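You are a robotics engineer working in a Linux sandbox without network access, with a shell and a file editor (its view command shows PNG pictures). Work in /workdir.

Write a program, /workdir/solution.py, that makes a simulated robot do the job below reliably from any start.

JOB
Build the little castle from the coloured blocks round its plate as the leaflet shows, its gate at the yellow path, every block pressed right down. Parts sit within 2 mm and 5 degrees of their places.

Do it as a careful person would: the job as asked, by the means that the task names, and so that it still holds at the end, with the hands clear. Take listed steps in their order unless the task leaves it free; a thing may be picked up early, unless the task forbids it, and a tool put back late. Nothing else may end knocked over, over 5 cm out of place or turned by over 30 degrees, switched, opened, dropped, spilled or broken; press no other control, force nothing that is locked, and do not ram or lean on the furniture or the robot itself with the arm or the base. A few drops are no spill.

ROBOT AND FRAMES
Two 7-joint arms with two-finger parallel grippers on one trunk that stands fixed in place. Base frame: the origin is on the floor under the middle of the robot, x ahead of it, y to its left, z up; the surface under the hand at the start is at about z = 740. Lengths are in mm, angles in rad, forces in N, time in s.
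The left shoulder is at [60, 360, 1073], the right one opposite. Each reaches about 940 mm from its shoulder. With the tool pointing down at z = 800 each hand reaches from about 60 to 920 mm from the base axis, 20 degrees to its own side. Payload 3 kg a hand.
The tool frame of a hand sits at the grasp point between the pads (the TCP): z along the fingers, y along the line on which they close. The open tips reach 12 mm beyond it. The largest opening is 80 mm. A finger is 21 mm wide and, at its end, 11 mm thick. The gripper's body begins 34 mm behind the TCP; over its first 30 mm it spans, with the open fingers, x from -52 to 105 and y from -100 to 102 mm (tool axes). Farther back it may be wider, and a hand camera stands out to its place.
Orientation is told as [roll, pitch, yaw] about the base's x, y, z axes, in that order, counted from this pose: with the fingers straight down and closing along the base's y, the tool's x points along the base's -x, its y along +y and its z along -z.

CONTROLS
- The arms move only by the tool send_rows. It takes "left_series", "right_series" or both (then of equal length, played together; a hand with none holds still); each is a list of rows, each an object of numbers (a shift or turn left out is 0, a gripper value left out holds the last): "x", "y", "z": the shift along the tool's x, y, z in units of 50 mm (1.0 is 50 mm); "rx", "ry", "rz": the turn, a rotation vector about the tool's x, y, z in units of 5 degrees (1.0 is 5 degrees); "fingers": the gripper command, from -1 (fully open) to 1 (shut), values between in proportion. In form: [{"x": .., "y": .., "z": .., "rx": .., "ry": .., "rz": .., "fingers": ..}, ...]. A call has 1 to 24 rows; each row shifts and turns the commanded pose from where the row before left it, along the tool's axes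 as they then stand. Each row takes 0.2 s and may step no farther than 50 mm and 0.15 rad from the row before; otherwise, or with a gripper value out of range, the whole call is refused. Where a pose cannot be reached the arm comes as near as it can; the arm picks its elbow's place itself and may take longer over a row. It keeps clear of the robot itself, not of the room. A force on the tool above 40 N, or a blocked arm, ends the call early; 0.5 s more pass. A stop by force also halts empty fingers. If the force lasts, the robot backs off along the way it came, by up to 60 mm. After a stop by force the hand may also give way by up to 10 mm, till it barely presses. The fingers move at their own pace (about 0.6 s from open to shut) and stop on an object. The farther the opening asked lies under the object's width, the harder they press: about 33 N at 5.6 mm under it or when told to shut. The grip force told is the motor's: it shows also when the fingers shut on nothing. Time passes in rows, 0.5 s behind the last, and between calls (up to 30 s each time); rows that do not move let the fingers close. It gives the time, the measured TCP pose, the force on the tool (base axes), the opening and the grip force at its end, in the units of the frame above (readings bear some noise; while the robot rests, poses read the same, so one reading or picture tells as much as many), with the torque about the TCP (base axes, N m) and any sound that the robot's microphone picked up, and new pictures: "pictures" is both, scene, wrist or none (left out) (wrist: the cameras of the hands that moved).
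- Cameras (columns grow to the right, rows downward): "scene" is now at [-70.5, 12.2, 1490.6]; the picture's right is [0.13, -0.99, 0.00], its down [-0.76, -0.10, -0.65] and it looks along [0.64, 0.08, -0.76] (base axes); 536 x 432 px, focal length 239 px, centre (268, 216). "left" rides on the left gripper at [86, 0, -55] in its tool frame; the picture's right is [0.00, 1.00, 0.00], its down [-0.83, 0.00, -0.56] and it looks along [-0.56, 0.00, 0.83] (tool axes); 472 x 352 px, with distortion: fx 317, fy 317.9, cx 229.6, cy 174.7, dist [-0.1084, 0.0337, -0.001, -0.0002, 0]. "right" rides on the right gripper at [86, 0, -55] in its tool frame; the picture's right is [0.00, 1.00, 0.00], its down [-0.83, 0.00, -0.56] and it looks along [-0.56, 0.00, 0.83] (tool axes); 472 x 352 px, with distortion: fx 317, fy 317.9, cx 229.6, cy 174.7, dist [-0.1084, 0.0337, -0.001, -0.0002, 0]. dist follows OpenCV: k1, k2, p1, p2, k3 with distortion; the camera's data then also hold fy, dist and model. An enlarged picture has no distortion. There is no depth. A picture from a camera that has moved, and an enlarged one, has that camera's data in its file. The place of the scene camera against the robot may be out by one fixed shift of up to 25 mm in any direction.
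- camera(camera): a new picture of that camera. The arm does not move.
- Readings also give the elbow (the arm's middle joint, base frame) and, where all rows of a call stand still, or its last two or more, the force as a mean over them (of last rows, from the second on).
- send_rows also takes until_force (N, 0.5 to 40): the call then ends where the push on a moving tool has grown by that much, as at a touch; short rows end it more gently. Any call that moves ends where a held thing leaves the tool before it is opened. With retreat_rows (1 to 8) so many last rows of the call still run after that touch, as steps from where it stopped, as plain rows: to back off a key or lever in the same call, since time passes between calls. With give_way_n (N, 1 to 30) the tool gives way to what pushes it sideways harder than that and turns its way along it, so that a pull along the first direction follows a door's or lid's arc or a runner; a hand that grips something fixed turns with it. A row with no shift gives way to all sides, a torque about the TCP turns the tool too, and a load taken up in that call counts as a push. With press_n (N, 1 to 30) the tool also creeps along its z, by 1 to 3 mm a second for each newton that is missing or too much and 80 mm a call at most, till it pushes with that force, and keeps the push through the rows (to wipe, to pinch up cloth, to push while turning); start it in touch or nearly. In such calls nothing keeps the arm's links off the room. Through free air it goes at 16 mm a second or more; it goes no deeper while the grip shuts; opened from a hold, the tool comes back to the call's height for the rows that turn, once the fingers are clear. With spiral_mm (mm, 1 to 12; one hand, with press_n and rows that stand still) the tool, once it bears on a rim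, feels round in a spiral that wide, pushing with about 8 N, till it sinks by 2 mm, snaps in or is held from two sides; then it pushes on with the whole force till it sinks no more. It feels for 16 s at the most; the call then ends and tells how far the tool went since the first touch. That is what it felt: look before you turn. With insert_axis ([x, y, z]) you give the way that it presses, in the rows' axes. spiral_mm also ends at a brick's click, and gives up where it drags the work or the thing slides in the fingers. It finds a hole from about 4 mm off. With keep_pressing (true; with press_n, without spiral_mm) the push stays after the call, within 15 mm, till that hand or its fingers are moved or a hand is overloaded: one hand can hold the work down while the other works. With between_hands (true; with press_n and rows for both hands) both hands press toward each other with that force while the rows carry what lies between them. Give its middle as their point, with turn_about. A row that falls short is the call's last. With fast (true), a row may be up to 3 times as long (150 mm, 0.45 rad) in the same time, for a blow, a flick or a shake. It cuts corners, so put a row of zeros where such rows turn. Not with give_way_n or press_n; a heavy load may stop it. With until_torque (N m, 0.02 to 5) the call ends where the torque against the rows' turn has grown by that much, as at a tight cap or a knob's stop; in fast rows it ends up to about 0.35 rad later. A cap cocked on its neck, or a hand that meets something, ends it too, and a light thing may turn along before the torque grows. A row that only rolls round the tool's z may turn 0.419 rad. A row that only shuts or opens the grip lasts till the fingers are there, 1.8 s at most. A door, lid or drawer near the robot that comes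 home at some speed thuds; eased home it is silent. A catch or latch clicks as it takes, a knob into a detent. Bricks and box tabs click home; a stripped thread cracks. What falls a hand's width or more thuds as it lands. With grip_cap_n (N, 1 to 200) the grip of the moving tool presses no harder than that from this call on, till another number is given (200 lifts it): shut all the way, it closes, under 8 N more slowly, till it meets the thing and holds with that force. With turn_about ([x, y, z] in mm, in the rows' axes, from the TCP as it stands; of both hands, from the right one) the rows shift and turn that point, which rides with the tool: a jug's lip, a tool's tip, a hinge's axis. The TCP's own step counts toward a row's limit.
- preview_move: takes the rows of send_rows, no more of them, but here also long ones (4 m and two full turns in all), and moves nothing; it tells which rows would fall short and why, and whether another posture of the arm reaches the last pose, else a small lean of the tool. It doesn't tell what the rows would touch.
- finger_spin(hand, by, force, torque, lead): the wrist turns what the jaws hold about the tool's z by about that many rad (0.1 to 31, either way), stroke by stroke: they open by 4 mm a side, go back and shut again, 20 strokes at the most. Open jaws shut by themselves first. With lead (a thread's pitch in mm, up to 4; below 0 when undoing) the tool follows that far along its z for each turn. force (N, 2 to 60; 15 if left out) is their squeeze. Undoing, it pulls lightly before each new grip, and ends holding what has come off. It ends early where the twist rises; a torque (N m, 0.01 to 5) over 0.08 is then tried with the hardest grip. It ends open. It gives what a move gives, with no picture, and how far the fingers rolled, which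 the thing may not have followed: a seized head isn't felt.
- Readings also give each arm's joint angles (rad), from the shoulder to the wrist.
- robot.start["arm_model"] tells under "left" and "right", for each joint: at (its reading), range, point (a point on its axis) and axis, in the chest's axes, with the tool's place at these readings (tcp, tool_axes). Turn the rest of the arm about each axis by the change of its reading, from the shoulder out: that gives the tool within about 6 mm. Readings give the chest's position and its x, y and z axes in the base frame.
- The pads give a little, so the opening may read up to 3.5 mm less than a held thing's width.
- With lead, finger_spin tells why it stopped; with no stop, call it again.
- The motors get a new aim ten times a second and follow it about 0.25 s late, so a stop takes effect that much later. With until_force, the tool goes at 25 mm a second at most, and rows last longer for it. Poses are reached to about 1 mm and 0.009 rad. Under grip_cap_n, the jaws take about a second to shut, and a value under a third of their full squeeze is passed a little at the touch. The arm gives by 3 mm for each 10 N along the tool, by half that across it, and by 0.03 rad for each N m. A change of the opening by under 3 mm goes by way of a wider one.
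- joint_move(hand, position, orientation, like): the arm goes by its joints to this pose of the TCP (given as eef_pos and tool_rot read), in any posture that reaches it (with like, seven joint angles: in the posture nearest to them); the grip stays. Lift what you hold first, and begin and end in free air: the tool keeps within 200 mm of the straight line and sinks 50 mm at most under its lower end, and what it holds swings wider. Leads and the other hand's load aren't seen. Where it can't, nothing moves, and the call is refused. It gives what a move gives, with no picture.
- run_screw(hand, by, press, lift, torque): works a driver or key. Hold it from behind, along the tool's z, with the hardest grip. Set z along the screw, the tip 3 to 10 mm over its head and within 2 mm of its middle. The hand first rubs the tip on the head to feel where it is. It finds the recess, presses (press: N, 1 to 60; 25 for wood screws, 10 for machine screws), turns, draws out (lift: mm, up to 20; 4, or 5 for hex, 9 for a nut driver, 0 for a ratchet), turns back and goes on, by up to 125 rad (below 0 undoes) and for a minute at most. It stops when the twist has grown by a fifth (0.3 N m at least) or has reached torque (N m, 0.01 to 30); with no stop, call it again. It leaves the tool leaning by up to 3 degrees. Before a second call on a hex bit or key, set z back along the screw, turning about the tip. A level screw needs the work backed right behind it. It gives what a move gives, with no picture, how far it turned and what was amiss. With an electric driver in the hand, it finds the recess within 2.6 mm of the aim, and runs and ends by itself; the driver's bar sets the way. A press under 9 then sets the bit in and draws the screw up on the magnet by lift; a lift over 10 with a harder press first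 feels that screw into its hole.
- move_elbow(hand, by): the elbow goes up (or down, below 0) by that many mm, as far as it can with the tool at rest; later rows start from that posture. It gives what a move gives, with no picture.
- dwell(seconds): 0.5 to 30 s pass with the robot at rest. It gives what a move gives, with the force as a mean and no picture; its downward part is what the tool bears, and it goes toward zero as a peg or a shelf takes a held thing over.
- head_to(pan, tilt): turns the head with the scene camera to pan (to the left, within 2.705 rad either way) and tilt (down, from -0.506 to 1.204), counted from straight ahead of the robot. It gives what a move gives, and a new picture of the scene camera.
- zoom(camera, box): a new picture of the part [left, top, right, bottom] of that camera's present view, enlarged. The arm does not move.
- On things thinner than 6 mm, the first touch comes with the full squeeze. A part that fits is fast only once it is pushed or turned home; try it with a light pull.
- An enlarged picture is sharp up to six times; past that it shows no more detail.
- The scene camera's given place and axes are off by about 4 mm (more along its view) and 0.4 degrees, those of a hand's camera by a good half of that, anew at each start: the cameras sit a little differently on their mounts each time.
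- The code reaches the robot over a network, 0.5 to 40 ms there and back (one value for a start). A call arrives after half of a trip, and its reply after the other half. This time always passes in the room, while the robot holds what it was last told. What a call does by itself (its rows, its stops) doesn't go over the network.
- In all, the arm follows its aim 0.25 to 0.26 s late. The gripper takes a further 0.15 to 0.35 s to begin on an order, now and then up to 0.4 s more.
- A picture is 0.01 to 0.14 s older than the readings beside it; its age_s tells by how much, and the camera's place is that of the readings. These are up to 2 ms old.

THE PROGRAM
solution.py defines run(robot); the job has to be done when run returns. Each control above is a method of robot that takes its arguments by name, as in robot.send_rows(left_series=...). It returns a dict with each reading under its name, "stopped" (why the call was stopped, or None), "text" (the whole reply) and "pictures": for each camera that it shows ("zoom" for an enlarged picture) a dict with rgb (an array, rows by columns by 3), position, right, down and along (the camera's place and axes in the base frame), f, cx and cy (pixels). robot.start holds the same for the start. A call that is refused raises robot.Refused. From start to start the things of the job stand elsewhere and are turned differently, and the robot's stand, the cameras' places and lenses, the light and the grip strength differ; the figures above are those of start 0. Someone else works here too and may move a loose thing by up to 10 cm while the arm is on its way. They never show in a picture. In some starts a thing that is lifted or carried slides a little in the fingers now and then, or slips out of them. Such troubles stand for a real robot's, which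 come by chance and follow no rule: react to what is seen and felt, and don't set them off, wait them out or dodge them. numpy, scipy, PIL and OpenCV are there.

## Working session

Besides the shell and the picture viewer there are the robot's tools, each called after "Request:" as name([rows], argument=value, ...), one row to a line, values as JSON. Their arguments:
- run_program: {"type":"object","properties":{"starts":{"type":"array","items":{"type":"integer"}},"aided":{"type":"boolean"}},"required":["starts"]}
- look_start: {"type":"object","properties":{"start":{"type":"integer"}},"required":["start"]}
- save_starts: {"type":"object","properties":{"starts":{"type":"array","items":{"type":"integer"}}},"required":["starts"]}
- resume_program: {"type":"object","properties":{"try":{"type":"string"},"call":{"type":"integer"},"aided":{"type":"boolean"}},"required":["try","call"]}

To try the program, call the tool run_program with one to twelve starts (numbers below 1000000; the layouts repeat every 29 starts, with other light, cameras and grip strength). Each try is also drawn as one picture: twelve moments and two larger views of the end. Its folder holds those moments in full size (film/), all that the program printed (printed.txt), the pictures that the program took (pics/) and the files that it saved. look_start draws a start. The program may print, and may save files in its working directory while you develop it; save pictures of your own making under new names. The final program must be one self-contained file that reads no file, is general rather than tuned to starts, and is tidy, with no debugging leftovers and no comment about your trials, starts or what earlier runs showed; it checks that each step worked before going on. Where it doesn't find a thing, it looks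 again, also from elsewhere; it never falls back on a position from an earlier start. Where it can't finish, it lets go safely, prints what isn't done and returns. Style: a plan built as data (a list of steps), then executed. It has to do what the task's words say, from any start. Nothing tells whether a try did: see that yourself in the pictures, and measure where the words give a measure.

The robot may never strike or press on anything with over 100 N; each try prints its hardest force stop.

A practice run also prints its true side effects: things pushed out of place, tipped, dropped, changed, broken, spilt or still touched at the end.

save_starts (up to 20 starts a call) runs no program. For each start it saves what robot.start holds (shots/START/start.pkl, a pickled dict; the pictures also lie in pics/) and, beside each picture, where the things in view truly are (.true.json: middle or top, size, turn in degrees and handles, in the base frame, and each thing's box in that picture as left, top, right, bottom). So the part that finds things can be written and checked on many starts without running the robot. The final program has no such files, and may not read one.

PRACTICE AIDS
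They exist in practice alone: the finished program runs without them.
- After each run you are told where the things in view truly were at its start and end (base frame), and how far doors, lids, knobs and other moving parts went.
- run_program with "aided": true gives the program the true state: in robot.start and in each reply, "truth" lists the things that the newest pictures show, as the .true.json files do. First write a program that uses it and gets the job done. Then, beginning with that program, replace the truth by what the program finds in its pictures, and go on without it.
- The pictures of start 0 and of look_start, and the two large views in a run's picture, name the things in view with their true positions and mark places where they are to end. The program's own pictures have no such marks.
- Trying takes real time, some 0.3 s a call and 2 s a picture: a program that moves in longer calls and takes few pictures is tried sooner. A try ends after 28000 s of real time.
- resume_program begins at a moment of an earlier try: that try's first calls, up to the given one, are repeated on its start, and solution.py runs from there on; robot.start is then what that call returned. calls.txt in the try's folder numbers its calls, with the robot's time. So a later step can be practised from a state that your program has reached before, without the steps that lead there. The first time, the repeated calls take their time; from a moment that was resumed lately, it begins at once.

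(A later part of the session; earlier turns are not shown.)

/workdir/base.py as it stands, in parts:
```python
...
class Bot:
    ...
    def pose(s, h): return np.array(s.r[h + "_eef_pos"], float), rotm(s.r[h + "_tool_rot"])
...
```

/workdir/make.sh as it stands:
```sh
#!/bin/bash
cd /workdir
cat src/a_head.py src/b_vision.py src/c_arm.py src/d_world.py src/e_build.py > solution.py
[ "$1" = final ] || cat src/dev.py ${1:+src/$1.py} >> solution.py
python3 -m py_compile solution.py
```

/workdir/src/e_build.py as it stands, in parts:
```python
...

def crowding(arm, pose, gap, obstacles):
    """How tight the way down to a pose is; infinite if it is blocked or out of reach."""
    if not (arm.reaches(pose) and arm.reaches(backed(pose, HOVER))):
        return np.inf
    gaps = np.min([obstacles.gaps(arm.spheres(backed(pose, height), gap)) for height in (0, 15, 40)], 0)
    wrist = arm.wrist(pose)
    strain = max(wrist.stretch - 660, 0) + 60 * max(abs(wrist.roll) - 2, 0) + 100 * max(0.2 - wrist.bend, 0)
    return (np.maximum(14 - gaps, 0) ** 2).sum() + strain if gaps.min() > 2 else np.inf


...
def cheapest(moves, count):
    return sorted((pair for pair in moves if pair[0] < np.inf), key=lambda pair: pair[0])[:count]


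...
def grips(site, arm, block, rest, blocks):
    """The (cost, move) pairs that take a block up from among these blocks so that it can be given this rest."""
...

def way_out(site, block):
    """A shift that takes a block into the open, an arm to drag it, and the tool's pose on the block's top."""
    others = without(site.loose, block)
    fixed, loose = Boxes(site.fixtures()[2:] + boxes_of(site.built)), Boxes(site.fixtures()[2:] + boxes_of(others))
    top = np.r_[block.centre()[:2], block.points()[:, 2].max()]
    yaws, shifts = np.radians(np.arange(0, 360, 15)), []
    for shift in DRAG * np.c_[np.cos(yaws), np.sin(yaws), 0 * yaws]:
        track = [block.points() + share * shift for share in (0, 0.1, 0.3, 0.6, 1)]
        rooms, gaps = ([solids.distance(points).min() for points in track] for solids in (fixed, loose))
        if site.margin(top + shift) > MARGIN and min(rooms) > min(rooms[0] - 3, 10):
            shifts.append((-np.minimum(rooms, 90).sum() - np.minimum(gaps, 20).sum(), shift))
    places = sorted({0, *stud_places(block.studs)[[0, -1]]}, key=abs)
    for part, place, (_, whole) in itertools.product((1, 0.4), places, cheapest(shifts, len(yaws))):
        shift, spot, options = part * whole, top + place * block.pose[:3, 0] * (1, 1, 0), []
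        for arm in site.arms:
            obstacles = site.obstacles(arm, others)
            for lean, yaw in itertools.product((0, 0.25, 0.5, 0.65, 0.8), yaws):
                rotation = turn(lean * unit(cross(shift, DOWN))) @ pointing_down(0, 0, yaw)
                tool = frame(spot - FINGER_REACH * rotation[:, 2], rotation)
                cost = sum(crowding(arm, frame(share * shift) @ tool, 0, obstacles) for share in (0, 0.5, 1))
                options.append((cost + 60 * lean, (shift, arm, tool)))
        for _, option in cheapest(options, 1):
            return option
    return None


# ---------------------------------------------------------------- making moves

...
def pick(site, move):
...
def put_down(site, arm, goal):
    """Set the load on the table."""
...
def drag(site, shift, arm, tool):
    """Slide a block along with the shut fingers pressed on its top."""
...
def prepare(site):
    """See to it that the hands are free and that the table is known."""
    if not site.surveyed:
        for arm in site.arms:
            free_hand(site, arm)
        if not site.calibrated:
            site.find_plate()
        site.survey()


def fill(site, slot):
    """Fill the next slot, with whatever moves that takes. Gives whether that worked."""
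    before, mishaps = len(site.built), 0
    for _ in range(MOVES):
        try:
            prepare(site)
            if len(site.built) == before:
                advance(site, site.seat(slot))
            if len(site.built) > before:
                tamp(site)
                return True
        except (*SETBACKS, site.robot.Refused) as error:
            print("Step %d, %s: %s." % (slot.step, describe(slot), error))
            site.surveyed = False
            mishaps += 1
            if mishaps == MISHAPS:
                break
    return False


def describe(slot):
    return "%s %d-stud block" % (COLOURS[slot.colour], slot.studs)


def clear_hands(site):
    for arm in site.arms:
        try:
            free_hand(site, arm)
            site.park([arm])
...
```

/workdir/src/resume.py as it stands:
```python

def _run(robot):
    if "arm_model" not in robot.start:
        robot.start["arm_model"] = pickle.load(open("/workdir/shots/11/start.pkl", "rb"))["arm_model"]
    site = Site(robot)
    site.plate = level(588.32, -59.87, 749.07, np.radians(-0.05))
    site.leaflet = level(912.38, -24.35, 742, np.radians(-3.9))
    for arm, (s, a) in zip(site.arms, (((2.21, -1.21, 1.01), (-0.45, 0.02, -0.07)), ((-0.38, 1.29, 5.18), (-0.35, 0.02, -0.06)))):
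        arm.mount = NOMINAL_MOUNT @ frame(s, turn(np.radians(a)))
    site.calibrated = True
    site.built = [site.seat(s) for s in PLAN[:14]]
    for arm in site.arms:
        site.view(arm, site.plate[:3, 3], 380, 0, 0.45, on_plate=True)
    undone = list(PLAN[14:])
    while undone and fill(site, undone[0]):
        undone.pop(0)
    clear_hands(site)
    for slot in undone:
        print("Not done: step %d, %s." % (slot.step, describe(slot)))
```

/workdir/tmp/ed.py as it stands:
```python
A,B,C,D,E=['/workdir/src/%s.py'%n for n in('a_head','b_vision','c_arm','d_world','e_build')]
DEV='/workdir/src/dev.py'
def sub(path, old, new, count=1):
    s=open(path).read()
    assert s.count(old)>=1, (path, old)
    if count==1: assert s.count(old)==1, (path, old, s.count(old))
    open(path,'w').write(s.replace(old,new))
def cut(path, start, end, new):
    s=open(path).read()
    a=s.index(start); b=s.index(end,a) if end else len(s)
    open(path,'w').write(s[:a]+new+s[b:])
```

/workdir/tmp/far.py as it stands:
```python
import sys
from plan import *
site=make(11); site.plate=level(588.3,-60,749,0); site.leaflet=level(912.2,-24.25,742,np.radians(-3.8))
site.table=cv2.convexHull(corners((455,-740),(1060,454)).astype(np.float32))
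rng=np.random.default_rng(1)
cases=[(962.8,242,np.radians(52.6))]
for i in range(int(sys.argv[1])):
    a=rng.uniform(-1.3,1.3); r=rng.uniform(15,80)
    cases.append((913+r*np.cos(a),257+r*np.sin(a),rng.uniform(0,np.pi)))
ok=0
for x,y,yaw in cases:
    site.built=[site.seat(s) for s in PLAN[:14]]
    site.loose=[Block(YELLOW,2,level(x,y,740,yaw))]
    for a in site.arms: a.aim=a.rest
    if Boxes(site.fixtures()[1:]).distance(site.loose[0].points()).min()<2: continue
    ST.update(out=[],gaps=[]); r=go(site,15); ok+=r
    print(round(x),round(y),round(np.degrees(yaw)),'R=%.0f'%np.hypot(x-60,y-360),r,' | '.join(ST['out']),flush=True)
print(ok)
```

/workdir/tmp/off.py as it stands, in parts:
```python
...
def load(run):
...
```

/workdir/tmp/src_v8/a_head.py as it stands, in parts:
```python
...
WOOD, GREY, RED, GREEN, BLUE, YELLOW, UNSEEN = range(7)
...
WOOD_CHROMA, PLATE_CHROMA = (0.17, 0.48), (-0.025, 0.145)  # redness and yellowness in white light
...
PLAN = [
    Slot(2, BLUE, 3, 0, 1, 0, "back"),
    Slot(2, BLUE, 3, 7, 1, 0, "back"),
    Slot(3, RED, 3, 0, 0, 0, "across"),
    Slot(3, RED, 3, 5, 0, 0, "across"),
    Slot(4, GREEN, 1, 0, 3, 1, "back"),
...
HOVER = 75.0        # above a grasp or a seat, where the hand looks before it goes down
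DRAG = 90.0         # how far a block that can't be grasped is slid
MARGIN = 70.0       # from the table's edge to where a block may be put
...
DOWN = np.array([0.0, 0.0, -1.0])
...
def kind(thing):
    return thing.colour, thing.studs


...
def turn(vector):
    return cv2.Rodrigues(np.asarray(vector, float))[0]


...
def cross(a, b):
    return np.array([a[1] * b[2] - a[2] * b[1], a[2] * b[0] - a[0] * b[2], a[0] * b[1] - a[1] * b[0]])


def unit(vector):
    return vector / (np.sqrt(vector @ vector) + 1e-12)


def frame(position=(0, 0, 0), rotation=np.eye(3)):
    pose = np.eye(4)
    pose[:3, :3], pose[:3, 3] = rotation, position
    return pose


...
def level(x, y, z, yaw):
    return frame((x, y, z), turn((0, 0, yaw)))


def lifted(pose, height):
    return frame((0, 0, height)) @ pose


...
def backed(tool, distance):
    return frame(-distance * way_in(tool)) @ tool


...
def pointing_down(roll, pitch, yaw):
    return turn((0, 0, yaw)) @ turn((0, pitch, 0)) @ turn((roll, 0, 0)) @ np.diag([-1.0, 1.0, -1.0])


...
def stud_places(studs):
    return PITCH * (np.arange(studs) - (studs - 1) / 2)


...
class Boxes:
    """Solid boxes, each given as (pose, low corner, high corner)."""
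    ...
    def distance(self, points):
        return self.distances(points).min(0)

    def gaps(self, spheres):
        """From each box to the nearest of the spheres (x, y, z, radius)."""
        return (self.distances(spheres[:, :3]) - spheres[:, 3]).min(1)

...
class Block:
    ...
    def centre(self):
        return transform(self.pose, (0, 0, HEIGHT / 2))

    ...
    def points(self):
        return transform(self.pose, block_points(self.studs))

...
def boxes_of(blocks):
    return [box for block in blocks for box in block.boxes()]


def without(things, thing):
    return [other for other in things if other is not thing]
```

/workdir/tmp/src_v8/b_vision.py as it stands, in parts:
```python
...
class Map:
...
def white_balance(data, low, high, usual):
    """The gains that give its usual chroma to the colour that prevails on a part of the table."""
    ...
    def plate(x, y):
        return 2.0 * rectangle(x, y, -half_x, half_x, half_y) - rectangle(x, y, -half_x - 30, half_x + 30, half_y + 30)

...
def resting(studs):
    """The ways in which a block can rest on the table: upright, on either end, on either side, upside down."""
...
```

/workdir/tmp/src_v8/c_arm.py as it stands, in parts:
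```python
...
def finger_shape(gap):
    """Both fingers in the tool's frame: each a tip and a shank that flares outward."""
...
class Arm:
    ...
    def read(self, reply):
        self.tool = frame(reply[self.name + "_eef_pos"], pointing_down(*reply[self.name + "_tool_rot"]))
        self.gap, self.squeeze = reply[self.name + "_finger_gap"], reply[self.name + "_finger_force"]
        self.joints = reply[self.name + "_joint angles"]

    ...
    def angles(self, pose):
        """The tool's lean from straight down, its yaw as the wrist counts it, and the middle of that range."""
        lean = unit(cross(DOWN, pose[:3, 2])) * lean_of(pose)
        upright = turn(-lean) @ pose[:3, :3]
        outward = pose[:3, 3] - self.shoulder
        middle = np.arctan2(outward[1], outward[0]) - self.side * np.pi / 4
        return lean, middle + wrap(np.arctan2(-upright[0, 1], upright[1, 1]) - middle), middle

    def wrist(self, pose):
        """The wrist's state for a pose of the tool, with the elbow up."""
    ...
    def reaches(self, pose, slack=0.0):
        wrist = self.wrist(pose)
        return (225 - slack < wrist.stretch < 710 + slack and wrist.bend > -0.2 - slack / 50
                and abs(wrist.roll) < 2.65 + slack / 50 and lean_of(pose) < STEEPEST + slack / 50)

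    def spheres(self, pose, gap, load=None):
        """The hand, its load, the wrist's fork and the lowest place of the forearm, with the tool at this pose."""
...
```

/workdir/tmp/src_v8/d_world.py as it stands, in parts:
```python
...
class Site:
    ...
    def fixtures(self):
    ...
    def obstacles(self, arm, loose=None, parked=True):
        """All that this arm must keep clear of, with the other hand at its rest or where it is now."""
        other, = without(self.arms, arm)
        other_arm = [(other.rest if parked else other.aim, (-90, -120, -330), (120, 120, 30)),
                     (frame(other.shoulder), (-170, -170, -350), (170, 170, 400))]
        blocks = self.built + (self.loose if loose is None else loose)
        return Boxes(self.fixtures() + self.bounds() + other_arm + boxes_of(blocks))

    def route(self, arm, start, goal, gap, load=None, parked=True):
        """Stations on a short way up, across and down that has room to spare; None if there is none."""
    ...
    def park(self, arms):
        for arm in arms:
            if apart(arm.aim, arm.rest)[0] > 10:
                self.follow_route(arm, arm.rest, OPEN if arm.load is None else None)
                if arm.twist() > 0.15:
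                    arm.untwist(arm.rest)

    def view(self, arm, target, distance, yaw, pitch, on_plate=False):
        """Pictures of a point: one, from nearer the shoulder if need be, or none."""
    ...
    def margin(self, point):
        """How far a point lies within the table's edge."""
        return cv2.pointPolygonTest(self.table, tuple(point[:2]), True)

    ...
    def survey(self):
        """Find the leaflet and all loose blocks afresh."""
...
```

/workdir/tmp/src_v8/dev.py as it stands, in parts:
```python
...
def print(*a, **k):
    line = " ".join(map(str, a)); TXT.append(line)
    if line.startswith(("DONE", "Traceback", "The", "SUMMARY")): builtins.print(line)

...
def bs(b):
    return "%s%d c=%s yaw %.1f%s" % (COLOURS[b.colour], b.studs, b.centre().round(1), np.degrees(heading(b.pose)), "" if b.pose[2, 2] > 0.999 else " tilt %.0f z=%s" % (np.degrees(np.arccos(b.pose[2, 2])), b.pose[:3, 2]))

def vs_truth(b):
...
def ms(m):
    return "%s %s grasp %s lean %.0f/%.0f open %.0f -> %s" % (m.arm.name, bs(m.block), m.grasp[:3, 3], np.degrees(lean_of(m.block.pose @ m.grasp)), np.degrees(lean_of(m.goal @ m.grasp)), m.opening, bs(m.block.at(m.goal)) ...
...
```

```bash
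cd /workdir; python3 - <<'E'
s=open('src/resume.py').read()
s=s.replace("    undone = list(PLAN[14:])\n","""    site.survey()
    for k, (shift, yaw) in enumerate((((46, -10), 48), ((44, -5), 48))):
        block, = [b for b in site.loose if kind(b) == (YELLOW, 2)]
        arm = site.arms[0]
        best = None
        for c, m in cheapest(grips(site, arm, block, resting(2)[0], site.loose), 200):
            for yw in np.radians(np.arange(0, 360, 10)):
                for x in range(985, 900, -3):
                    goal = level(x, 255 + 30 * k, 740, yw)
                    p = goal @ m.grasp
                    if arm.reaches(p, 3) and arm.reaches(lifted(p, 75)) and (best is None or x > best[0]) and abs(arm.angles(p)[1] - arm.angles(block.pose @ m.grasp)[1]) < 1.2 and abs(arm.wrist(p).roll) < 2.2 and site.obstacles(arm, []).gaps(arm.spheres(p, 80)).min() > 2:
                        mm = m._replace(goal=goal)
                        if site.route(arm, backed(block.pose @ m.grasp, HOVER), lifted(p, HOVER), 80) is not None:
                            best = x, mm
                        break
        print("FAR", best[0], ms(best[1]))
        try:
            pick(site, best[1]); put_down(site, arm, best[1].goal)
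        except Mishap as e:
            print("far failed", e)
        site.park(site.arms); site.survey()
        block, = [b for b in site.loose if kind(b) == (YELLOW, 2)]
        print("BEFORE", bs(block), vs_truth(block))
        way = way_out(site, block)
        if way:
            drag(site, *way)
        site.survey()
        block, = [b for b in site.loose if kind(b) == (YELLOW, 2)]
        print("AFTER", bs(block), vs_truth(block))
    undone = list(PLAN[14:])
""")
open('src/resume.py','w').write(s)
E
./make.sh resume
```

```text
(no output)
```

Request:
resume_program(try="041_start591", call=594, aided=true)

```text
start 591: the program ran to its end; ended at 1287 s after 92 calls; force stops 0; side effects: none; picture: runs/043_start591/film.png
truly, at the start (base frame, mm): three-stud castle block middle [731.0, 173.0, 769.0], turned -79.0 degrees; three-stud castle block middle [716.0, -501.0, 769.0], turned 78.0 degrees; three-stud castle block middle [748.0, -179.0, 769.0], turned -114.0 degrees; three-stud castle block middle [676.0, 352.0, 769.0], turned 21.0 degrees; two-stud castle block middle [558.0, -316.0, 769.0], turned -70.0 degrees; two-stud castle block middle [845.0, -37.0, 769.0], turned -107.0 degrees; one-stud castle block middle [532.0, 154.0, 769.0], turned -72.0 degrees; one-stud castle block middle [820.0, -112.0, 769.0], turned 23.0 degrees; two-stud castle block middle [652.0, 222.0, 769.0], turned 90.0 degrees; two-stud castle block middle [597.0, -453.0, 769.0], turned -42.0 degrees; four-stud castle block middle [807.0, -312.0, 769.0], turned -117.0 degrees; two-stud castle block middle [602.0, 132.0, 769.0], turned -65.0 degrees; two-stud castle block middle [750.0, -32.0, 769.0], turned -58.0 degrees; one-stud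 castle block middle [602.0, -239.0, 769.0], turned -114.0 degrees; one-stud castle block middle [528.0, 309.0, 769.0], turned -113.0 degrees; two-stud castle block middle [911.0, 258.0, 769.0], turned -132.0 degrees
truly, at the end (base frame, mm): three-stud castle block middle [617.0, -175.0, 778.0], turned 0.0 degrees; three-stud castle block middle [551.0, -142.0, 778.0], turned -90.0 degrees; three-stud castle block middle [550.0, 23.0, 778.0], turned 90.0 degrees; two-stud castle block middle [567.0, 56.0, 818.0], turned 0.0 degrees; two-stud castle block middle [567.0, -175.0, 818.0], turned -180.0 degrees; one-stud castle block middle [650.0, -175.0, 818.0], turned 0.0 degrees; two-stud castle block middle [551.0, 6.0, 818.0], turned 90.0 degrees; two-stud castle block middle [551.0, -126.0, 818.0], turned -90.0 degrees; four-stud castle block middle [551.0, -60.0, 858.0], turned -90.0 degrees; two-stud castle block middle [550.0, 39.0, 858.0], turned -90.0 degrees; two-stud castle block middle [551.0, -159.0, 858.0], turned -90.0 degrees; one-stud castle block middle [613.0, -579.0, 769.0], turned -120.0 degrees; one-stud castle block middle [550.0, 56.0, 898.0], turned -90.0 degrees; two-stud castle block middle [912.0, 263.0, 756.0], turned -101.0 degrees; one-stud castle block middle [674.0, -320.0, 769.0], turned -91.0 degrees; castle leaflet middle [1004.0, -31.0, 873.0], turned -94.0 degrees
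Traceback (most recent call last):
  File "solution.py", line 1913, in run
    _run(REC)
    ~~~~^^^^^
  File "solution.py", line 1951, in _run
    print("FAR", best[0], ms(best[1]))
                 ~~~~^^^
TypeError: 'NoneType' object is not subscriptable

SUMMARY mishaps 0, not done 0
DONE calls 92 sim 1287 s real 131 s cpu 35 s
```

```bash
cd /workdir; grep -v "joint_move\|TRUE ODD.*638" runs/043_start591/dev.txt | cut -c1-250 | head -90
```

```text
#24 survey 6.2s: 3 loose, leaflet [1126.49 -482.16  742.  ] yaw 0.2
FAR 946 left yellow2 c=[913.  257.7 769. ] yaw 47.7 grasp [ 0.   10.13 34.78] lean 38/38 open 80 -> yellow2 c=[946. 255. 769.] yaw 80.0
  #27 confirm yellow2 c=[911.1 257.7 769. ] yaw 47.9 moved [-1.9  0.   0. ] fill 1.00 spill 0.00 | truth two-s d=[ 0.1 -0.3  0. ] dyaw -0.1 tilt 0
   #29 t=1158.6 left 10 rows {'until_force': 6} -> [905.6 263.2 776. ] [-0.004, -0.653, -0.735] F=[0.2 0.3 0.5] gap 79.6 elbow z 1090 | 
  #33 load True shift [0.38 0.   0.43] pitch -0.5 | truth two-s d=[ 0.2  0.2 -0.3] dyaw 0.1 tilt 0
   #35 t=1171.0 left 24 rows {'until_force': 4} -> [938.5 256.1 775.3] [-0.004, -0.651, -0.171] F=[ 0.3 -1.2  0.6] gap 65.5 elbow z 1026 | stopped in row 20 (left hand): touch
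  #35 release yellow2 c=[946.7 254.6 768.5] yaw 80.1
#56 survey 6.1s: 3 loose, leaflet [1125.26 -467.87  742.  ] yaw -0.0
BEFORE yellow2 c=[946.9 254.9 769. ] yaw 81.0  | truth two-s d=[ 0.9 -0.1  0. ] dyaw -0.0 tilt 0
 #56 DRAG 4.0s yellow2 c=[946.9 254.9 769. ] yaw 81.0 (array([-86.93,  23.29,   0.  ]), 'left', np.float64(0.65))
   #60 t=1225.8 left 24 rows {'until_force': 4} -> [939.5 256.7 814.5] [-0.189, -0.619, 0.059] F=[-0.4 -0.7  1.8] gap 0.0 elbow z 1072 | stopped in row 20 (left hand): touch
   #61 t=1229.9 left 18 rows {'press_n': 5, 'insert_axis': [0.5845651790194898, 0.15663376764162715, 0.7960837985490601]} -> [852.2 280.7 789.4] [-0.192, -0.625, 0.059] F=[ 0.9 -0.6 -0.4] gap 0.0 elbow z 1165 | 
   doubtful: ['yellow2 c=[904.4 265.7 769. ] yaw 79.3']
   #80 spot yellow 1.2s [897.16 266.62 785.97]
   #92 spot yellow 0.3s [911.99 265.   767.24]
   #92 stray 2.7s 5 views yellow2 c=[912.3 263.2 756. ] yaw -101.4 tilt 90 z=[-0.98  0.2   0.  ] | truth two-s d=[0.3 0.2 0. ] dyaw -0.4 tilt 90
#92 survey 10.6s: 3 loose, leaflet [802.9  14.3 742. ] yaw -1.3
      yellow2 c=[912.3 263.2 756. ] yaw -101.4 tilt 90 z=[-0.98  0.2   0.  ]
      TRUE ODD {'name': 'two-stud castle block', 'centre': [912.0, 263.0, 756.0], 'size': [66.0, 33.0, 58.0], 'yaw': -101.0, 'tilt': 90, 'foot_top_z': [740.0, 773.0]}
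AFTER yellow2 c=[912.3 263.2 756. ] yaw -101.4 tilt 90 z=[-0.98  0.2   0.  ]  | truth two-s d=[0.3 0.2 0. ] dyaw -0.4 tilt 90
Traceback (most recent call last):
  File "solution.py", line 1913, in run
    _run(REC)
    ~~~~^^^^^
  File "solution.py", line 1951, in _run
    print("FAR", best[0], ms(best[1]))
                 ~~~~^^^
TypeError: 'NoneType' object is not subscriptable

SUMMARY mishaps 0, not done 0
DONE calls 92 sim 1287 s real 131 s cpu 35 s
```

```bash
cd /workdir/tmp; cat > g2.py <<'E'
from off import *
import pickle
for run in ('042_start591','043_start591'):
    d='/workdir/runs/'+run
    log=pickle.load(open(d+'/log.pkl','rb'))
    files=sorted(glob.glob(d+'/pics/*.png'),key=lambda f:int(f.split('/')[-1].split('_')[0]))
    print(len(files),files[:6],[ (n,name,list(r['pictures'])) for n,(name,kw,r) in enumerate(log) if not isinstance(r,str) and r['pictures']][:6])
E
python3 g2.py; grep -h "survey" ../runs/03[4-9]*/dev.txt ../runs/04[01]*/dev.txt | wc -l; for d in ../runs/03[4-9]* ../runs/04[01]*; do [ -f $d/dev.txt ] && echo $(basename $d) $(grep -o "leaflet \[[^]]*\]" $d/dev.txt | tr -d '[]' | awk '{printf "%d,%d ", $2,$3}'); done
```

```text
32 ['/workdir/runs/042_start591/pics/647_left.png', '/workdir/runs/042_start591/pics/649_left.png', '/workdir/runs/042_start591/pics/653_right.png', '/workdir/runs/042_start591/pics/656_left.png', '/workdir/runs/042_start591/pics/659_left.png', '/workdir/runs/042_start591/pics/661_left.png'] [(0, 'start', ['left']), (2, 'camera', ['left']), (6, 'camera', ['right']), (9, 'camera', ['left']), (11, 'camera', ['left']), (13, 'camera', ['left'])]
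34 ['/workdir/runs/043_start591/pics/648_left.png', '/workdir/runs/043_start591/pics/650_left.png', '/workdir/runs/043_start591/pics/654_right.png', '/workdir/runs/043_start591/pics/657_left.png', '/workdir/runs/043_start591/pics/659_left.png', '/workdir/runs/043_start591/pics/661_left.png'] [(0, 'start', ['left']), (2, 'camera', ['left']), (6, 'camera', ['right']), (9, 'camera', ['left']), (11, 'camera', ['left']), (13, 'camera', ['left'])]
22
035_start646 781,-247
039_start333 869,-106 869,-106
039_start336 877,-105 877,-104
041_start336 876,-104 878,-94
041_start584 897,-45 897,-42
041_start591 912,-24 912,-24 912,-24 912,-24 911,-24 912,-24 912,-24 912,-24 912,-25 912,-24
041_start609 796,12
041_start620 911,-26
041_start646 781,-248
```

```bash
cd /workdir/tmp; cat > g3.py <<'E'
from off import *
import pickle
ims=[]
for run in ('042_start591','043_start591'):
    d='/workdir/runs/'+run
    log=pickle.load(open(d+'/log.pkl','rb'))
    files=sorted(glob.glob(d+'/pics/*.png'),key=lambda f:int(f.split('/')[-1].split('_')[0]))
    for n,f,h in ((2,files[1],'left'),(6,files[2],'right')):
        data=dict(log[n][2]['pictures'][h]); data['rgb']=np.array(Image.open(f).convert('RGB'))
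        p=np.array([588.3,-59.9])
        print(run,h,white_balance(data,p-80,p+80,PLATE_CHROMA)); ims.append(data['rgb'])
d='/workdir/runs/041_start591'
log=pickle.load(open(d+'/log.pkl','rb'))
files=sorted(glob.glob(d+'/pics/*.png'),key=lambda f:int(f.split('/')[-1].split('_')[0]))
for h in('left','right'):
    fs=[f for f in files if h in f]; ds=[r['pictures'][h] for name,kw,r in log if not isinstance(r,str) and h in r['pictures']]
    for f,data in list(zip(fs,ds))[1:5]:
        data=dict(data); data['rgb']=np.array(Image.open(f).convert('RGB')); print('041',h,white_balance(data,p-80,p+80,PLATE_CHROMA))
Image.fromarray(np.vstack([np.hstack(ims[:2]),np.hstack(ims[2:])])).save('m.png')
E
python3 g3.py
```

```text
042_start591 left [0.99 1.   1.08]
042_start591 right [0.9  1.   1.15]
043_start591 left [0.93 1.   1.13]
043_start591 right [0.86 1.   1.17]
041 left [0.99 1.   1.06]
041 left [1.02 1.   1.01]
041 left [1.   1.   1.04]
041 left [1.01 1.   1.02]
041 right [0.92 1.   1.07]
041 right [0.92 1.   1.09]
041 right [0.94 1.   1.04]
041 right [0.91 1.   1.1 ]
```

View /workdir/tmp/m.png

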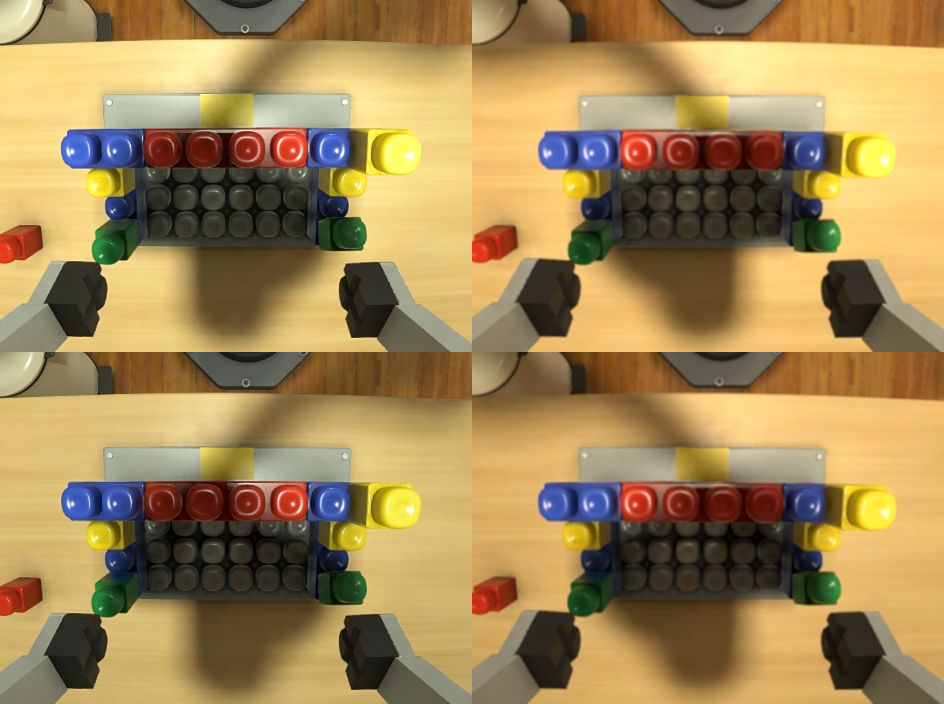

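```bash
cd /workdir; python3 - <<'E'
s=open('src/resume.py').read()
s=s.replace("""    for arm in site.arms:
        site.view(arm, site.plate[:3, 3], 380, 0, 0.45, on_plate=True)
""","""    site.arms[0].gains, site.arms[1].gains = np.array([1.01, 1, 1.02]), np.array([0.91, 1, 1.1])
""").replace("(((46, -10), 48), ((44, -5), 48))","(((46, -10), 48),)")
open('src/resume.py','w').write(s)
E
./make.sh resume
```

```text
(no output)
```

Request:
resume_program(try="041_start591", call=594, aided=true)

```text
start 591: the program ran to its end; ended at 1555 s after 220 calls; force stops 0; side effects: none; picture: runs/044_start591/film.png
truly, at the start (base frame, mm): three-stud castle block middle [731.0, 173.0, 769.0], turned -79.0 degrees; three-stud castle block middle [716.0, -501.0, 769.0], turned 78.0 degrees; three-stud castle block middle [748.0, -179.0, 769.0], turned -114.0 degrees; three-stud castle block middle [676.0, 352.0, 769.0], turned 21.0 degrees; two-stud castle block middle [558.0, -316.0, 769.0], turned -70.0 degrees; two-stud castle block middle [845.0, -37.0, 769.0], turned -107.0 degrees; one-stud castle block middle [532.0, 154.0, 769.0], turned -72.0 degrees; one-stud castle block middle [820.0, -112.0, 769.0], turned 23.0 degrees; two-stud castle block middle [652.0, 222.0, 769.0], turned 90.0 degrees; two-stud castle block middle [597.0, -453.0, 769.0], turned -42.0 degrees; four-stud castle block middle [807.0, -312.0, 769.0], turned -117.0 degrees; two-stud castle block middle [602.0, 132.0, 769.0], turned -65.0 degrees; two-stud castle block middle [750.0, -32.0, 769.0], turned -58.0 degrees; one-stud castle block middle [602.0, -239.0, 769.0], turned -114.0 degrees; one-stud castle block middle [528.0, 309.0, 769.0], turned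 -113.0 degrees; two-stud castle block middle [911.0, 258.0, 769.0], turned -132.0 degrees
truly, at the end (base frame, mm): three-stud castle block middle [617.0, -175.0, 778.0], turned 0.0 degrees; three-stud castle block middle [551.0, -142.0, 778.0], turned -90.0 degrees; three-stud castle block middle [550.0, 23.0, 778.0], turned 90.0 degrees; two-stud castle block middle [567.0, 56.0, 818.0], turned 0.0 degrees; two-stud castle block middle [567.0, -175.0, 818.0], turned -180.0 degrees; one-stud castle block middle [650.0, -175.0, 818.0], turned 0.0 degrees; two-stud castle block middle [551.0, 6.0, 818.0], turned 90.0 degrees; two-stud castle block middle [551.0, -126.0, 818.0], turned -90.0 degrees; four-stud castle block middle [551.0, -60.0, 858.0], turned -90.0 degrees; two-stud castle block middle [550.0, 39.0, 858.0], turned -90.0 degrees; two-stud castle block middle [551.0, -159.0, 858.0], turned -90.0 degrees; one-stud castle block middle [551.0, -175.0, 898.0], turned -90.0 degrees; one-stud castle block middle [550.0, 56.0, 898.0], turned -90.0 degrees; two-stud castle block middle [551.0, -60.0, 898.0], turned -90.0 degrees; one-stud castle block middle [550.0, 56.0, 938.0], turned -90.0 degrees
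SUMMARY mishaps 0, not done 0
DONE calls 220 sim 1553 s real 387 s cpu 76 s
```

```bash
cd /workdir; grep -v "joint_move\|TRUE ODD.*638" runs/044_start591/dev.txt | cut -c1-220 | head -70
```

```text
#18 survey 4.5s: 3 loose, leaflet [912.68 -24.15 742.  ] yaw -3.8
FAR 946 left yellow2 c=[913.  257.5 769. ] yaw 47.5 grasp [ 0.   10.13 34.78] lean 38/38 open 80 -> yellow2 c=[946. 255. 769.] yaw 80.0
  #21 confirm yellow2 c=[911.2 257.9 769. ] yaw 47.5 moved [-1.8  0.4  0. ] fill 1.00 spill 0.00 | truth two-s d=[ 0.2 -0.1  0. ] dyaw -0.5 tilt 0
   #26 t=1143.6 left 10 rows {'until_force': 6} -> [904.2 264.3 774.8] [0.0, -0.656, -0.737] F=[-0.3 -0.5 -0.2] gap 79.6 elbow z 1087 | 
  #30 load True shift [0.24 0.   0.34] pitch -0.5 | truth two-s d=[ 0.1  0.2 -0.9] dyaw 0.2 tilt 0
   #32 t=1155.9 left 24 rows {'until_force': 4} -> [937.  256.6 774.8] [0.0, -0.647, -0.173] F=[ 0.6 -1.2  0.1] gap 65.5 elbow z 1035 | stopped in row 19 (left hand): touch
  #32 release yellow2 c=[946.3 255.  768.6] yaw 80.1
#53 survey 4.7s: 3 loose, leaflet [912.34 -24.57 742.  ] yaw -4.0
BEFORE yellow2 c=[948.9 254.5 769. ] yaw 80.1  | truth two-s d=[ 2.9 -0.5  0. ] dyaw 0.1 tilt 0
 #53 DRAG 13.6s yellow2 c=[948.9 254.5 769. ] yaw 80.1 (array([-86.93,  23.29,   0.  ]), 'left', np.float64(0.65))
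   #57 t=1218.9 left 24 rows {'until_force': 4} -> [938.6 241.3 814.4] [-0.192, -0.625, 0.061] F=[0.9 0.6 0.5] gap 0.0 elbow z 1067 | stopped in row 20 (left hand): touch
   #58 t=1223.0 left 18 rows {'press_n': 5, 'insert_axis': [0.5845651790194898, 0.15663376764162715, 0.7960837985490601]} -> [853.7 263.8 783.3] [-0.194, -0.625, 0.061] F=[-0.6 -0.5  1.1] gap 0.0 elbow z 1162 | 
#77 survey 4.7s: 3 loose, leaflet [912.18 -23.78 742.  ] yaw -3.9
AFTER yellow2 c=[953.3 253.8 769. ] yaw 81.3  | truth two-s d=[ 1.3 -0.2  0. ] dyaw 0.3 tilt 0
== #77 t=1249 Slot(step=8, colour=5, studs=2, column=3, row=0, course=3, runs='across')
 #77 move 0.0s FINAL None
 #77 RELAY 0.4s None yellow2 c=[953.3 253.8 769. ] yaw 81.3
 #77 blockers 0.4s []
 #77 DRAG 16.6s yellow2 c=[953.3 253.8 769. ] yaw 81.3 (array([-34.77,   9.32,   0.  ]), 'left', np.float64(0.8))
   #80 t=1282.0 left 24 rows {'until_force': 4} -> [944.8 257.6 814.8] [-0.255, -0.766, 0.1] F=[-0.1  0.5  0.5] gap 0.0 elbow z 1066 | stopped in row 18 (left hand): touch
   #81 t=1284.1 left 8 rows {'press_n': 5, 'insert_axis': [0.6929127748456025, 0.18566541844508777, 0.6967067093471814]} -> [910.  266.9 811.2] [-0.257, -0.766, 0.101] F=[ 0.2  0.4 -0.8] gap 0.0 elbow z 1116 | 
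   doubtful: ['yellow2 c=[918.6 259.7 769. ] yaw 111.6']
   #101 spot yellow 1.0s [914.08 259.03 782.35]
   #113 spot yellow 0.4s [928.9  260.3  766.58]
   #113 stray 3.1s 5 views yellow2 c=[928.6 259.  756. ] yaw -101.2 tilt 90 z=[-0.98  0.19  0.  ] | truth two-s d=[-0.4 -0.   0. ] dyaw -0.2 tilt 90
#113 survey 10.6s: 3 loose, leaflet [912.21 -24.18 742.  ] yaw -4.0
      yellow2 c=[928.6 259.  756. ] yaw -101.2 tilt 90 z=[-0.98  0.19  0.  ]
      TRUE ODD {'name': 'two-stud castle block', 'centre': [929.0, 259.0, 756.0], 'size': [66.0, 33.0, 58.0], 'yaw': -101.0, 'tilt': 90, 'foot_top_z': [740.0, 773.0]}
 #114 RELAY 0.9s left yellow2 c=[928.6 259.  756. ] yaw -101.2 tilt 90 z=[-0.98  0.19  0.  ] grasp [ 0.   10.78 34.13] lean 38/38 open 80 -> yellow2 c=[795.  289.1 756. ] yaw 180.0 tilt 90 z=[0. 1. 0.]
  #117 confirm yellow2 c=[928.6 259.  756. ] yaw -101.0 tilt 90 z=[-0.98  0.19  0.  ] moved [0. 0. 0.] fill 0.98 spill 0.00 | truth two-s d=[-0.4 -0.   0. ] dyaw -0.0 tilt 90
   #119 t=1361.0 left 10 rows {'until_force': 6} -> [925.3 260.2 767. ] [0.0, 0.654, 2.951] F=[ 0.3 -0.1  0.9] gap 80.0 elbow z 1053 | 
  #125 load True shift [0.23 0.   0.07] pitch 0.7 | truth two-s d=[ 0.4 -0.1 -0.6] dyaw 0.1 tilt 90
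   #127 t=1384.2 left 24 rows {'until_force': 4} -> [796.4 293.5 767.2] [-0.002, 0.646, 1.571] F=[ 0.4 -0.4  0.7] gap 65.2 elbow z 1150 | stopped in row 20 (left hand): touch
  #127 release yellow2 c=[796.4 289.8 756.5] yaw -179.9 tilt 90 z=[-0.  1. -0.]
 #130 RELAY 1.3s left yellow2 c=[795.  289.1 756. ] yaw 180.0 tilt 90 z=[0. 1. 0.] grasp [ 0.   11.03 33.75] lean 30/60 open 80 -> yellow2 c=[735.  300.1 769. ] yaw 0.0
  #133 confirm yellow2 c=[796.5 290.5 756. ] yaw 179.7 tilt 90 z=[0. 1. 0.] moved [1.5 1.4 0. ] fill 1.00 spill 0.00 | truth two-s d=[0.5 0.5 0. ] dyaw -0.3 tilt 90
   #136 t=1401.1 left 10 rows {'until_force': 6} -> [797.7 297.2 765.2] [-0.005, -0.522, -1.574] F=[ 0.1 -1.   0.3] gap 80.0 elbow z 1147 | 
  #141 load True shift [0.16 0.   0.12] pitch -0.2 | truth two-s d=[ 0.3 -0.7  0.6] dyaw 0.8 tilt 1
   #143 t=1419.2 left 24 rows {'until_force': 4} -> [734.6 308.3 776.4] [-0.002, 1.047, 1.569] F=[-0.1 -0.9  1. ] gap 65.6 elbow z 1174 | stopped in row 17 (left hand): touch
  #143 release yellow2 c=[734.6 298.9 770.1] yaw -0.0
 #146 move 0.7s FINAL left yellow2 c=[735.  300.1 769. ] yaw 0.0 grasp [ 0.  0. 36.] lean 0/0 open 56 -> yellow2 c=[551.1 -59.8 898.1] yaw -90.1
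  #149 confirm yellow2 c=[734.4 300.7 769. ] yaw -0.2 moved [-0.7  0.6  0. ] fill 1.00 spill 0.00 | truth two-s d=[-0.6 -0.3  0. ] dyaw -0.2 tilt 0
   #152 t=1434.0 left 10 rows {'until_force': 6} -> [733.6 300.8 775.1] [0.0, 0.0, -0.005] F=[ 0.8  0.  -0.2] gap 56.4 elbow z 1231 | 
  #158 load True shift [0.42 0.   4.49] pitch 0.7 | truth two-s d=[-0.3  1.   0.5] dyaw 0.1 tilt 1
   #160 t=1448.0 left 8 rows {'until_force': 6} -> [552.4 -57.8 933.7] [-0.004, -0.011, -1.57] F=[ 0.9  0.1 -0.6] gap 32.3 elbow z 1322 | 
   #164 t=1453.9 left 23 rows {'until_force': 12.6} -> [550.4 -58.6 914.5] [0.0, -0.017, -1.571] F=[0.6 0.5 0.6] gap 32.3 elbow z 1319 | stopped in row 13 (left hand): touch
  #165 load True shift [0.13 0.   6.03] pitch 0.1 | truth two-s d=[-0.6  0.7  0.2] dyaw -0.0 tilt 0
  #165 release yellow2 c=[550.4 -59.3 898.2] yaw -90.0
   #169 t=1462.5 left 19 rows {'until_force': 22.0} -> [552.  -44.2 938.9] [0.005, 0.002, -1.571] F=[0.3 0.6 1.3] gap 0.0 elbow z 1329 | stopped in row 18 (left hand): touch
   #172 t=1468.9 left 19 rows {'until_force': 22.0} -> [551.5 -76.9 938.7] [0.002, 0.0, -1.571] F=[-0.4 -0.1  0.9] gap 0.0 elbow z 1317 | stopped in row 19 (left hand): touch
  #174 tamp [-0.2 -0.4]
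== #174 t=1471 Slot(step=8, colour=5, studs=1, column=7, row=0, course=3, runs='across')
 #177 move 0.6s FINAL right yellow1 c=[ 613.5 -579.   769. ] yaw 148.4 grasp [ 0.  0. 36.] lean 0/0 open 56 -> yellow1 c=[ 551.  -175.3  898.1] yaw 179.9
  #179 confirm yellow1 c=[ 613.6 -579.6  769. ] yaw 150.2 moved [ 0.  -0.6  0. ] fill 1.00 spill 0.00 | truth one-s d=[ 0.6 -0.6  0. ] dyaw 0.2 tilt 0
   #183 t=1485.8 right 10 rows {'until_force': 6} -> [ 615.3 -580.3  774.6] [0.003, 0.0, 1.052] F=[-0.6  0.2  0.8] gap 55.8 elbow z 1280 | 
  #187 load True shift [-0.01  0.   -0.27] pitch -0.3 | truth one-s d=[-0.3  0.1  0.2] dyaw 0.3 tilt 0
   #189 t=1496.2 right 8 rows {'until_force': 6} -> [ 549.5 -174.1  927.2] [0.002, 0.005, 1.576] F=[-0.1 -1.3  0.8] gap 32.0 elbow z 1373 | 
   #191 t=1501.2 right 23 rows {'until_force': 12.719999999999999} -> [ 550.9 -174.8  903. ] [0.002, 0.005, 1.576] F=[ 0.1 -0.1 -0.3] gap 32.0 elbow z 1368 | stopped in row 17 (right hand): touch
  #191 release yellow1 c=[ 550.9 -175.1  897.8] yaw -179.7
   #195 t=1509.5 right 19 rows {'until_force': 22.0} -> [ 552.  -175.3  938.9] [0.0, 0.0, 1.567] F=[ 0.2 -0.3  1.3] gap 0.0 elbow z 1374 | stopped in row 18 (right hand): touch
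  #197 tamp [-0.2]
== #197 t=1512 Slot(step=9, colour=2, studs=1, column=0, row=0, course=4, runs='across')
 #198 move 0.6s FINAL right red1 c=[ 675.1 -320.3  769. ] yaw 89.7 grasp [ 0.  0. 36.] lean 0/0 open 56 -> red1 c=[551.2  55.7 938.1] yaw 90.0
  #201 confirm red1 c=[ 674.2 -320.8  769. ] yaw 87.8 moved [-0.9 -0.5  0. ] fill 1.00 spill 0.00 | truth one-s d=[ 0.2 -0.8  0. ] dyaw -1.2 tilt 0
   #203 t=1521.6 right 10 rows {'until_force': 6} -> [ 673.2 -318.7  775.4] [0.003, 0.005, -0.035] F=[ 0.2 -0.4 -0.1] gap 55.9 elbow z 1269 | 
  #208 load True shift [-0.11 -0.   -0.81] pitch -0.9 | truth one-s d=[-0.7 -0.4  0.4] dyaw 0.3 tilt 0
   #210 t=1533.3 right 8 rows {'until_force': 6} -> [549.5  56.5 968.7] [0.002, 0.014, 0.005] F=[ 0.  -1.  -0.3] gap 32.2 elbow z 1333 | 
   #212 t=1538.5 right 23 rows {'until_force': 12.6} -> [551.4  55.8 944.2] [0.004, 0.015, -0.003] F=[-1.5  1.   0.3] gap 32.2 elbow z 1325 | stopped in row 19 (right hand): touch
  #212 release red1 c=[551.8  55.8 938.3] yaw 89.8
   #216 t=1546.4 right 19 rows {'until_force': 22.0} -> [550.9  56.1 978.6] [0.0, 0.0, -0.004] F=[-0.4 -0.2  1.3] gap 0.0 elbow z 1333 | stopped in row 19 (right hand): touch
```

```bash
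cd /workdir; cat > tmp/e7.py <<'E'
from ed import *
cut(E,'def way_out(site, block):','# ---------------------------------------------------------------- making moves','''def drag_poses(site, others, spot, shift):
    """The (cost, (shift, arm, tool)) pairs that set the lowest place of the shut fingers on a spot to drag it."""
    for arm in site.arms:
        obstacles = site.obstacles(arm, others)
        for lean, yaw in itertools.product((0, 0.25, 0.5, 0.65, 0.8), np.radians(np.arange(0, 360, 15))):
            rotation = turn(lean * unit(cross(shift, DOWN))) @ pointing_down(0, 0, yaw)
            fingers = np.vstack(finger_shape(0)) @ rotation.T
            tool = frame(spot - fingers[fingers[:, 2] < fingers[:, 2].min() + 1].mean(0), rotation)
            cost = sum(crowding(arm, frame(share * shift) @ tool, 0, obstacles) for share in (0, 0.5, 1))
            yield cost + 60 * lean, (shift, arm, tool)


def way_out(site, block):
    """A shift that takes a block into the open, an arm to drag it, and the tool's pose on the block's top."""
    others = without(site.loose, block)
    fixed, loose = Boxes(site.fixtures()[2:] + boxes_of(site.built)), Boxes(site.fixtures()[2:] + boxes_of(others))
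    top = np.r_[block.centre()[:2], block.points()[:, 2].max()]
    yaws, shifts = np.radians(np.arange(0, 360, 15)), []
    for shift in DRAG * np.c_[np.cos(yaws), np.sin(yaws), 0 * yaws]:
        track = [block.points() + share * shift for share in (0, 0.1, 0.3, 0.6, 1)]
        rooms, gaps = ([solids.distance(points).min() for points in track] for solids in (fixed, loose))
        if site.margin(top + shift) > MARGIN and min(rooms) > min(rooms[0] - 3, 10):
            shifts.append((-np.minimum(rooms, 90).sum() - np.minimum(gaps, 20).sum(), shift))
    places = sorted({0, *stud_places(block.studs)[[0, -1]]}, key=abs)
    for share, place, (_, shift) in itertools.product((1, 0.4), places, cheapest(shifts, len(yaws))):
        spot = top + place * block.pose[:3, 0] * (1, 1, 0)
        for _, option in cheapest(drag_poses(site, others, spot, share * shift), 1):
            return option
    return None


''')
E
cd tmp; python3 e7.py; cd ..; ./make.sh; cd tmp; timeout 550 python3 far.py 24 | grep -v "True 14:l"; cd ..; ./make.sh resume
```

```text
963 242 53 R=910 False FAIL yellow 2-stud block the hands can't get at the block
990 259 26 R=935 False FAIL yellow 2-stud block the hands can't get at the block
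973 229 55 R=922 False FAIL yellow 2-stud block the hands can't get at the block
936 235 135 R=885 True DRAG y2@[348 295]>y2@[261 318] lean 0.65 4s
961 258 136 R=907 True DRAG y2@[373 318]>y2@[338 328] lean 0.80 17s | 14:l y2@[338 328]>y2@[207 340] 38/38 8s
955 315 85 R=897 True DRAG y2@[367 375]>y2@[331 375] lean 0.80 16s | 14:l y2@[331 375]>y2@[207 360] 30/30 3s
971 295 51 R=914 False FAIL yellow 2-stud block the hands can't get at the block
16
```

```bash
cd /workdir; cat > tmp/e8.py <<'E'
from ed import *
sub(E,'''def crowding(arm, pose, gap, obstacles):
    """How tight the way down to a pose is; infinite if it is blocked or out of reach."""
    if not (arm.reaches(pose) and arm.reaches(backed(pose, HOVER))):''','''def crowding(arm, pose, gap, obstacles, slack=0.0):
    """How tight the way down to a pose is; infinite if it is blocked or out of reach."""
    if not (arm.reaches(pose, slack) and arm.reaches(backed(pose, HOVER), slack)):''')
sub(E,"frame(share * shift) @ tool, 0, obstacles) for","frame(share * shift) @ tool, 0, obstacles, 4) for")
E
cd tmp; python3 e8.py; cd ..; ./make.sh; cd tmp; timeout 550 python3 far.py 24 | grep -v "True 14:l"; cd ..; ./make.sh resume
```

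```text
963 242 53 R=910 False FAIL yellow 2-stud block the hands can't get at the block
990 259 26 R=935 False FAIL yellow 2-stud block the hands can't get at the block
973 229 55 R=922 False FAIL yellow 2-stud block the hands can't get at the block
936 235 135 R=885 True DRAG y2@[348 295]>y2@[284 358] lean 0.80 3s | 14:l y2@[284 358]>y2@[207 360] 23/22 5s
961 258 136 R=907 True DRAG y2@[373 318]>y2@[283 318] lean 0.80 12s | 14:l y2@[283 318]>y2@[207 340] 22/22 5s
955 315 85 R=897 True DRAG y2@[367 375]>y2@[277 375] lean 0.80 5s | 14:l y2@[277 375]>y2@[207 360] 23/23 5s
971 295 51 R=914 False FAIL yellow 2-stud block the hands can't get at the block
16
```

```bash
cd /workdir; cat > tmp/e9.py <<'E'
from ed import *
sub(E,'def crowding(arm, pose, gap, obstacles, slack=0.0):','def crowding(arm, pose, gap, obstacles):')
sub(E,'arm.reaches(pose, slack) and arm.reaches(backed(pose, HOVER), slack)','arm.reaches(pose) and arm.reaches(backed(pose, HOVER))')
sub(E,"frame(share * shift) @ tool, 0, obstacles, 4) for","frame(share * shift) @ tool, 0, obstacles) for")
E
cd tmp; python3 e9.py; cd ..; ./make.sh resume
```

```text
(no output)
```

Request:
resume_program(try="041_start591", call=594, aided=true)

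```text
start 591: the program ran to its end; ended at 1535 s after 217 calls; force stops 0; side effects: none; picture: runs/045_start591/film.png
truly, at the start (base frame, mm): three-stud castle block middle [731.0, 173.0, 769.0], turned -79.0 degrees; three-stud castle block middle [716.0, -501.0, 769.0], turned 78.0 degrees; three-stud castle block middle [748.0, -179.0, 769.0], turned -114.0 degrees; three-stud castle block middle [676.0, 352.0, 769.0], turned 21.0 degrees; two-stud castle block middle [558.0, -316.0, 769.0], turned -70.0 degrees; two-stud castle block middle [845.0, -37.0, 769.0], turned -107.0 degrees; one-stud castle block middle [532.0, 154.0, 769.0], turned -72.0 degrees; one-stud castle block middle [820.0, -112.0, 769.0], turned 23.0 degrees; two-stud castle block middle [652.0, 222.0, 769.0], turned 90.0 degrees; two-stud castle block middle [597.0, -453.0, 769.0], turned -42.0 degrees; four-stud castle block middle [807.0, -312.0, 769.0], turned -117.0 degrees; two-stud castle block middle [602.0, 132.0, 769.0], turned -65.0 degrees; two-stud castle block middle [750.0, -32.0, 769.0], turned -58.0 degrees; one-stud castle block middle [602.0, -239.0, 769.0], turned -114.0 degrees; one-stud castle block middle [528.0, 309.0, 769.0], turned -113.0 degrees; two-stud castle block middle [911.0, 258.0, 769.0], turned -132.0 degrees
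truly, at the end (base frame, mm): three-stud castle block middle [617.0, -175.0, 778.0], turned 0.0 degrees; three-stud castle block middle [551.0, -142.0, 778.0], turned -90.0 degrees; three-stud castle block middle [550.0, 23.0, 778.0], turned 90.0 degrees; two-stud castle block middle [567.0, 56.0, 818.0], turned 0.0 degrees; two-stud castle block middle [567.0, -175.0, 818.0], turned -180.0 degrees; one-stud castle block middle [650.0, -175.0, 818.0], turned 0.0 degrees; two-stud castle block middle [551.0, 6.0, 818.0], turned 90.0 degrees; two-stud castle block middle [551.0, -126.0, 818.0], turned -90.0 degrees; four-stud castle block middle [551.0, -60.0, 858.0], turned -90.0 degrees; two-stud castle block middle [550.0, 39.0, 858.0], turned -90.0 degrees; two-stud castle block middle [551.0, -159.0, 858.0], turned -90.0 degrees; one-stud castle block middle [551.0, -175.0, 898.0], turned -90.0 degrees; one-stud castle block middle [550.0, 56.0, 898.0], turned -90.0 degrees; two-stud castle block middle [551.0, -60.0, 898.0], turned 90.0 degrees; one-stud castle block middle [550.0, 56.0, 938.0], turned -90.0 degrees
SUMMARY mishaps 1, not done 0
DONE calls 217 sim 1534 s real 417 s cpu 85 s
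```

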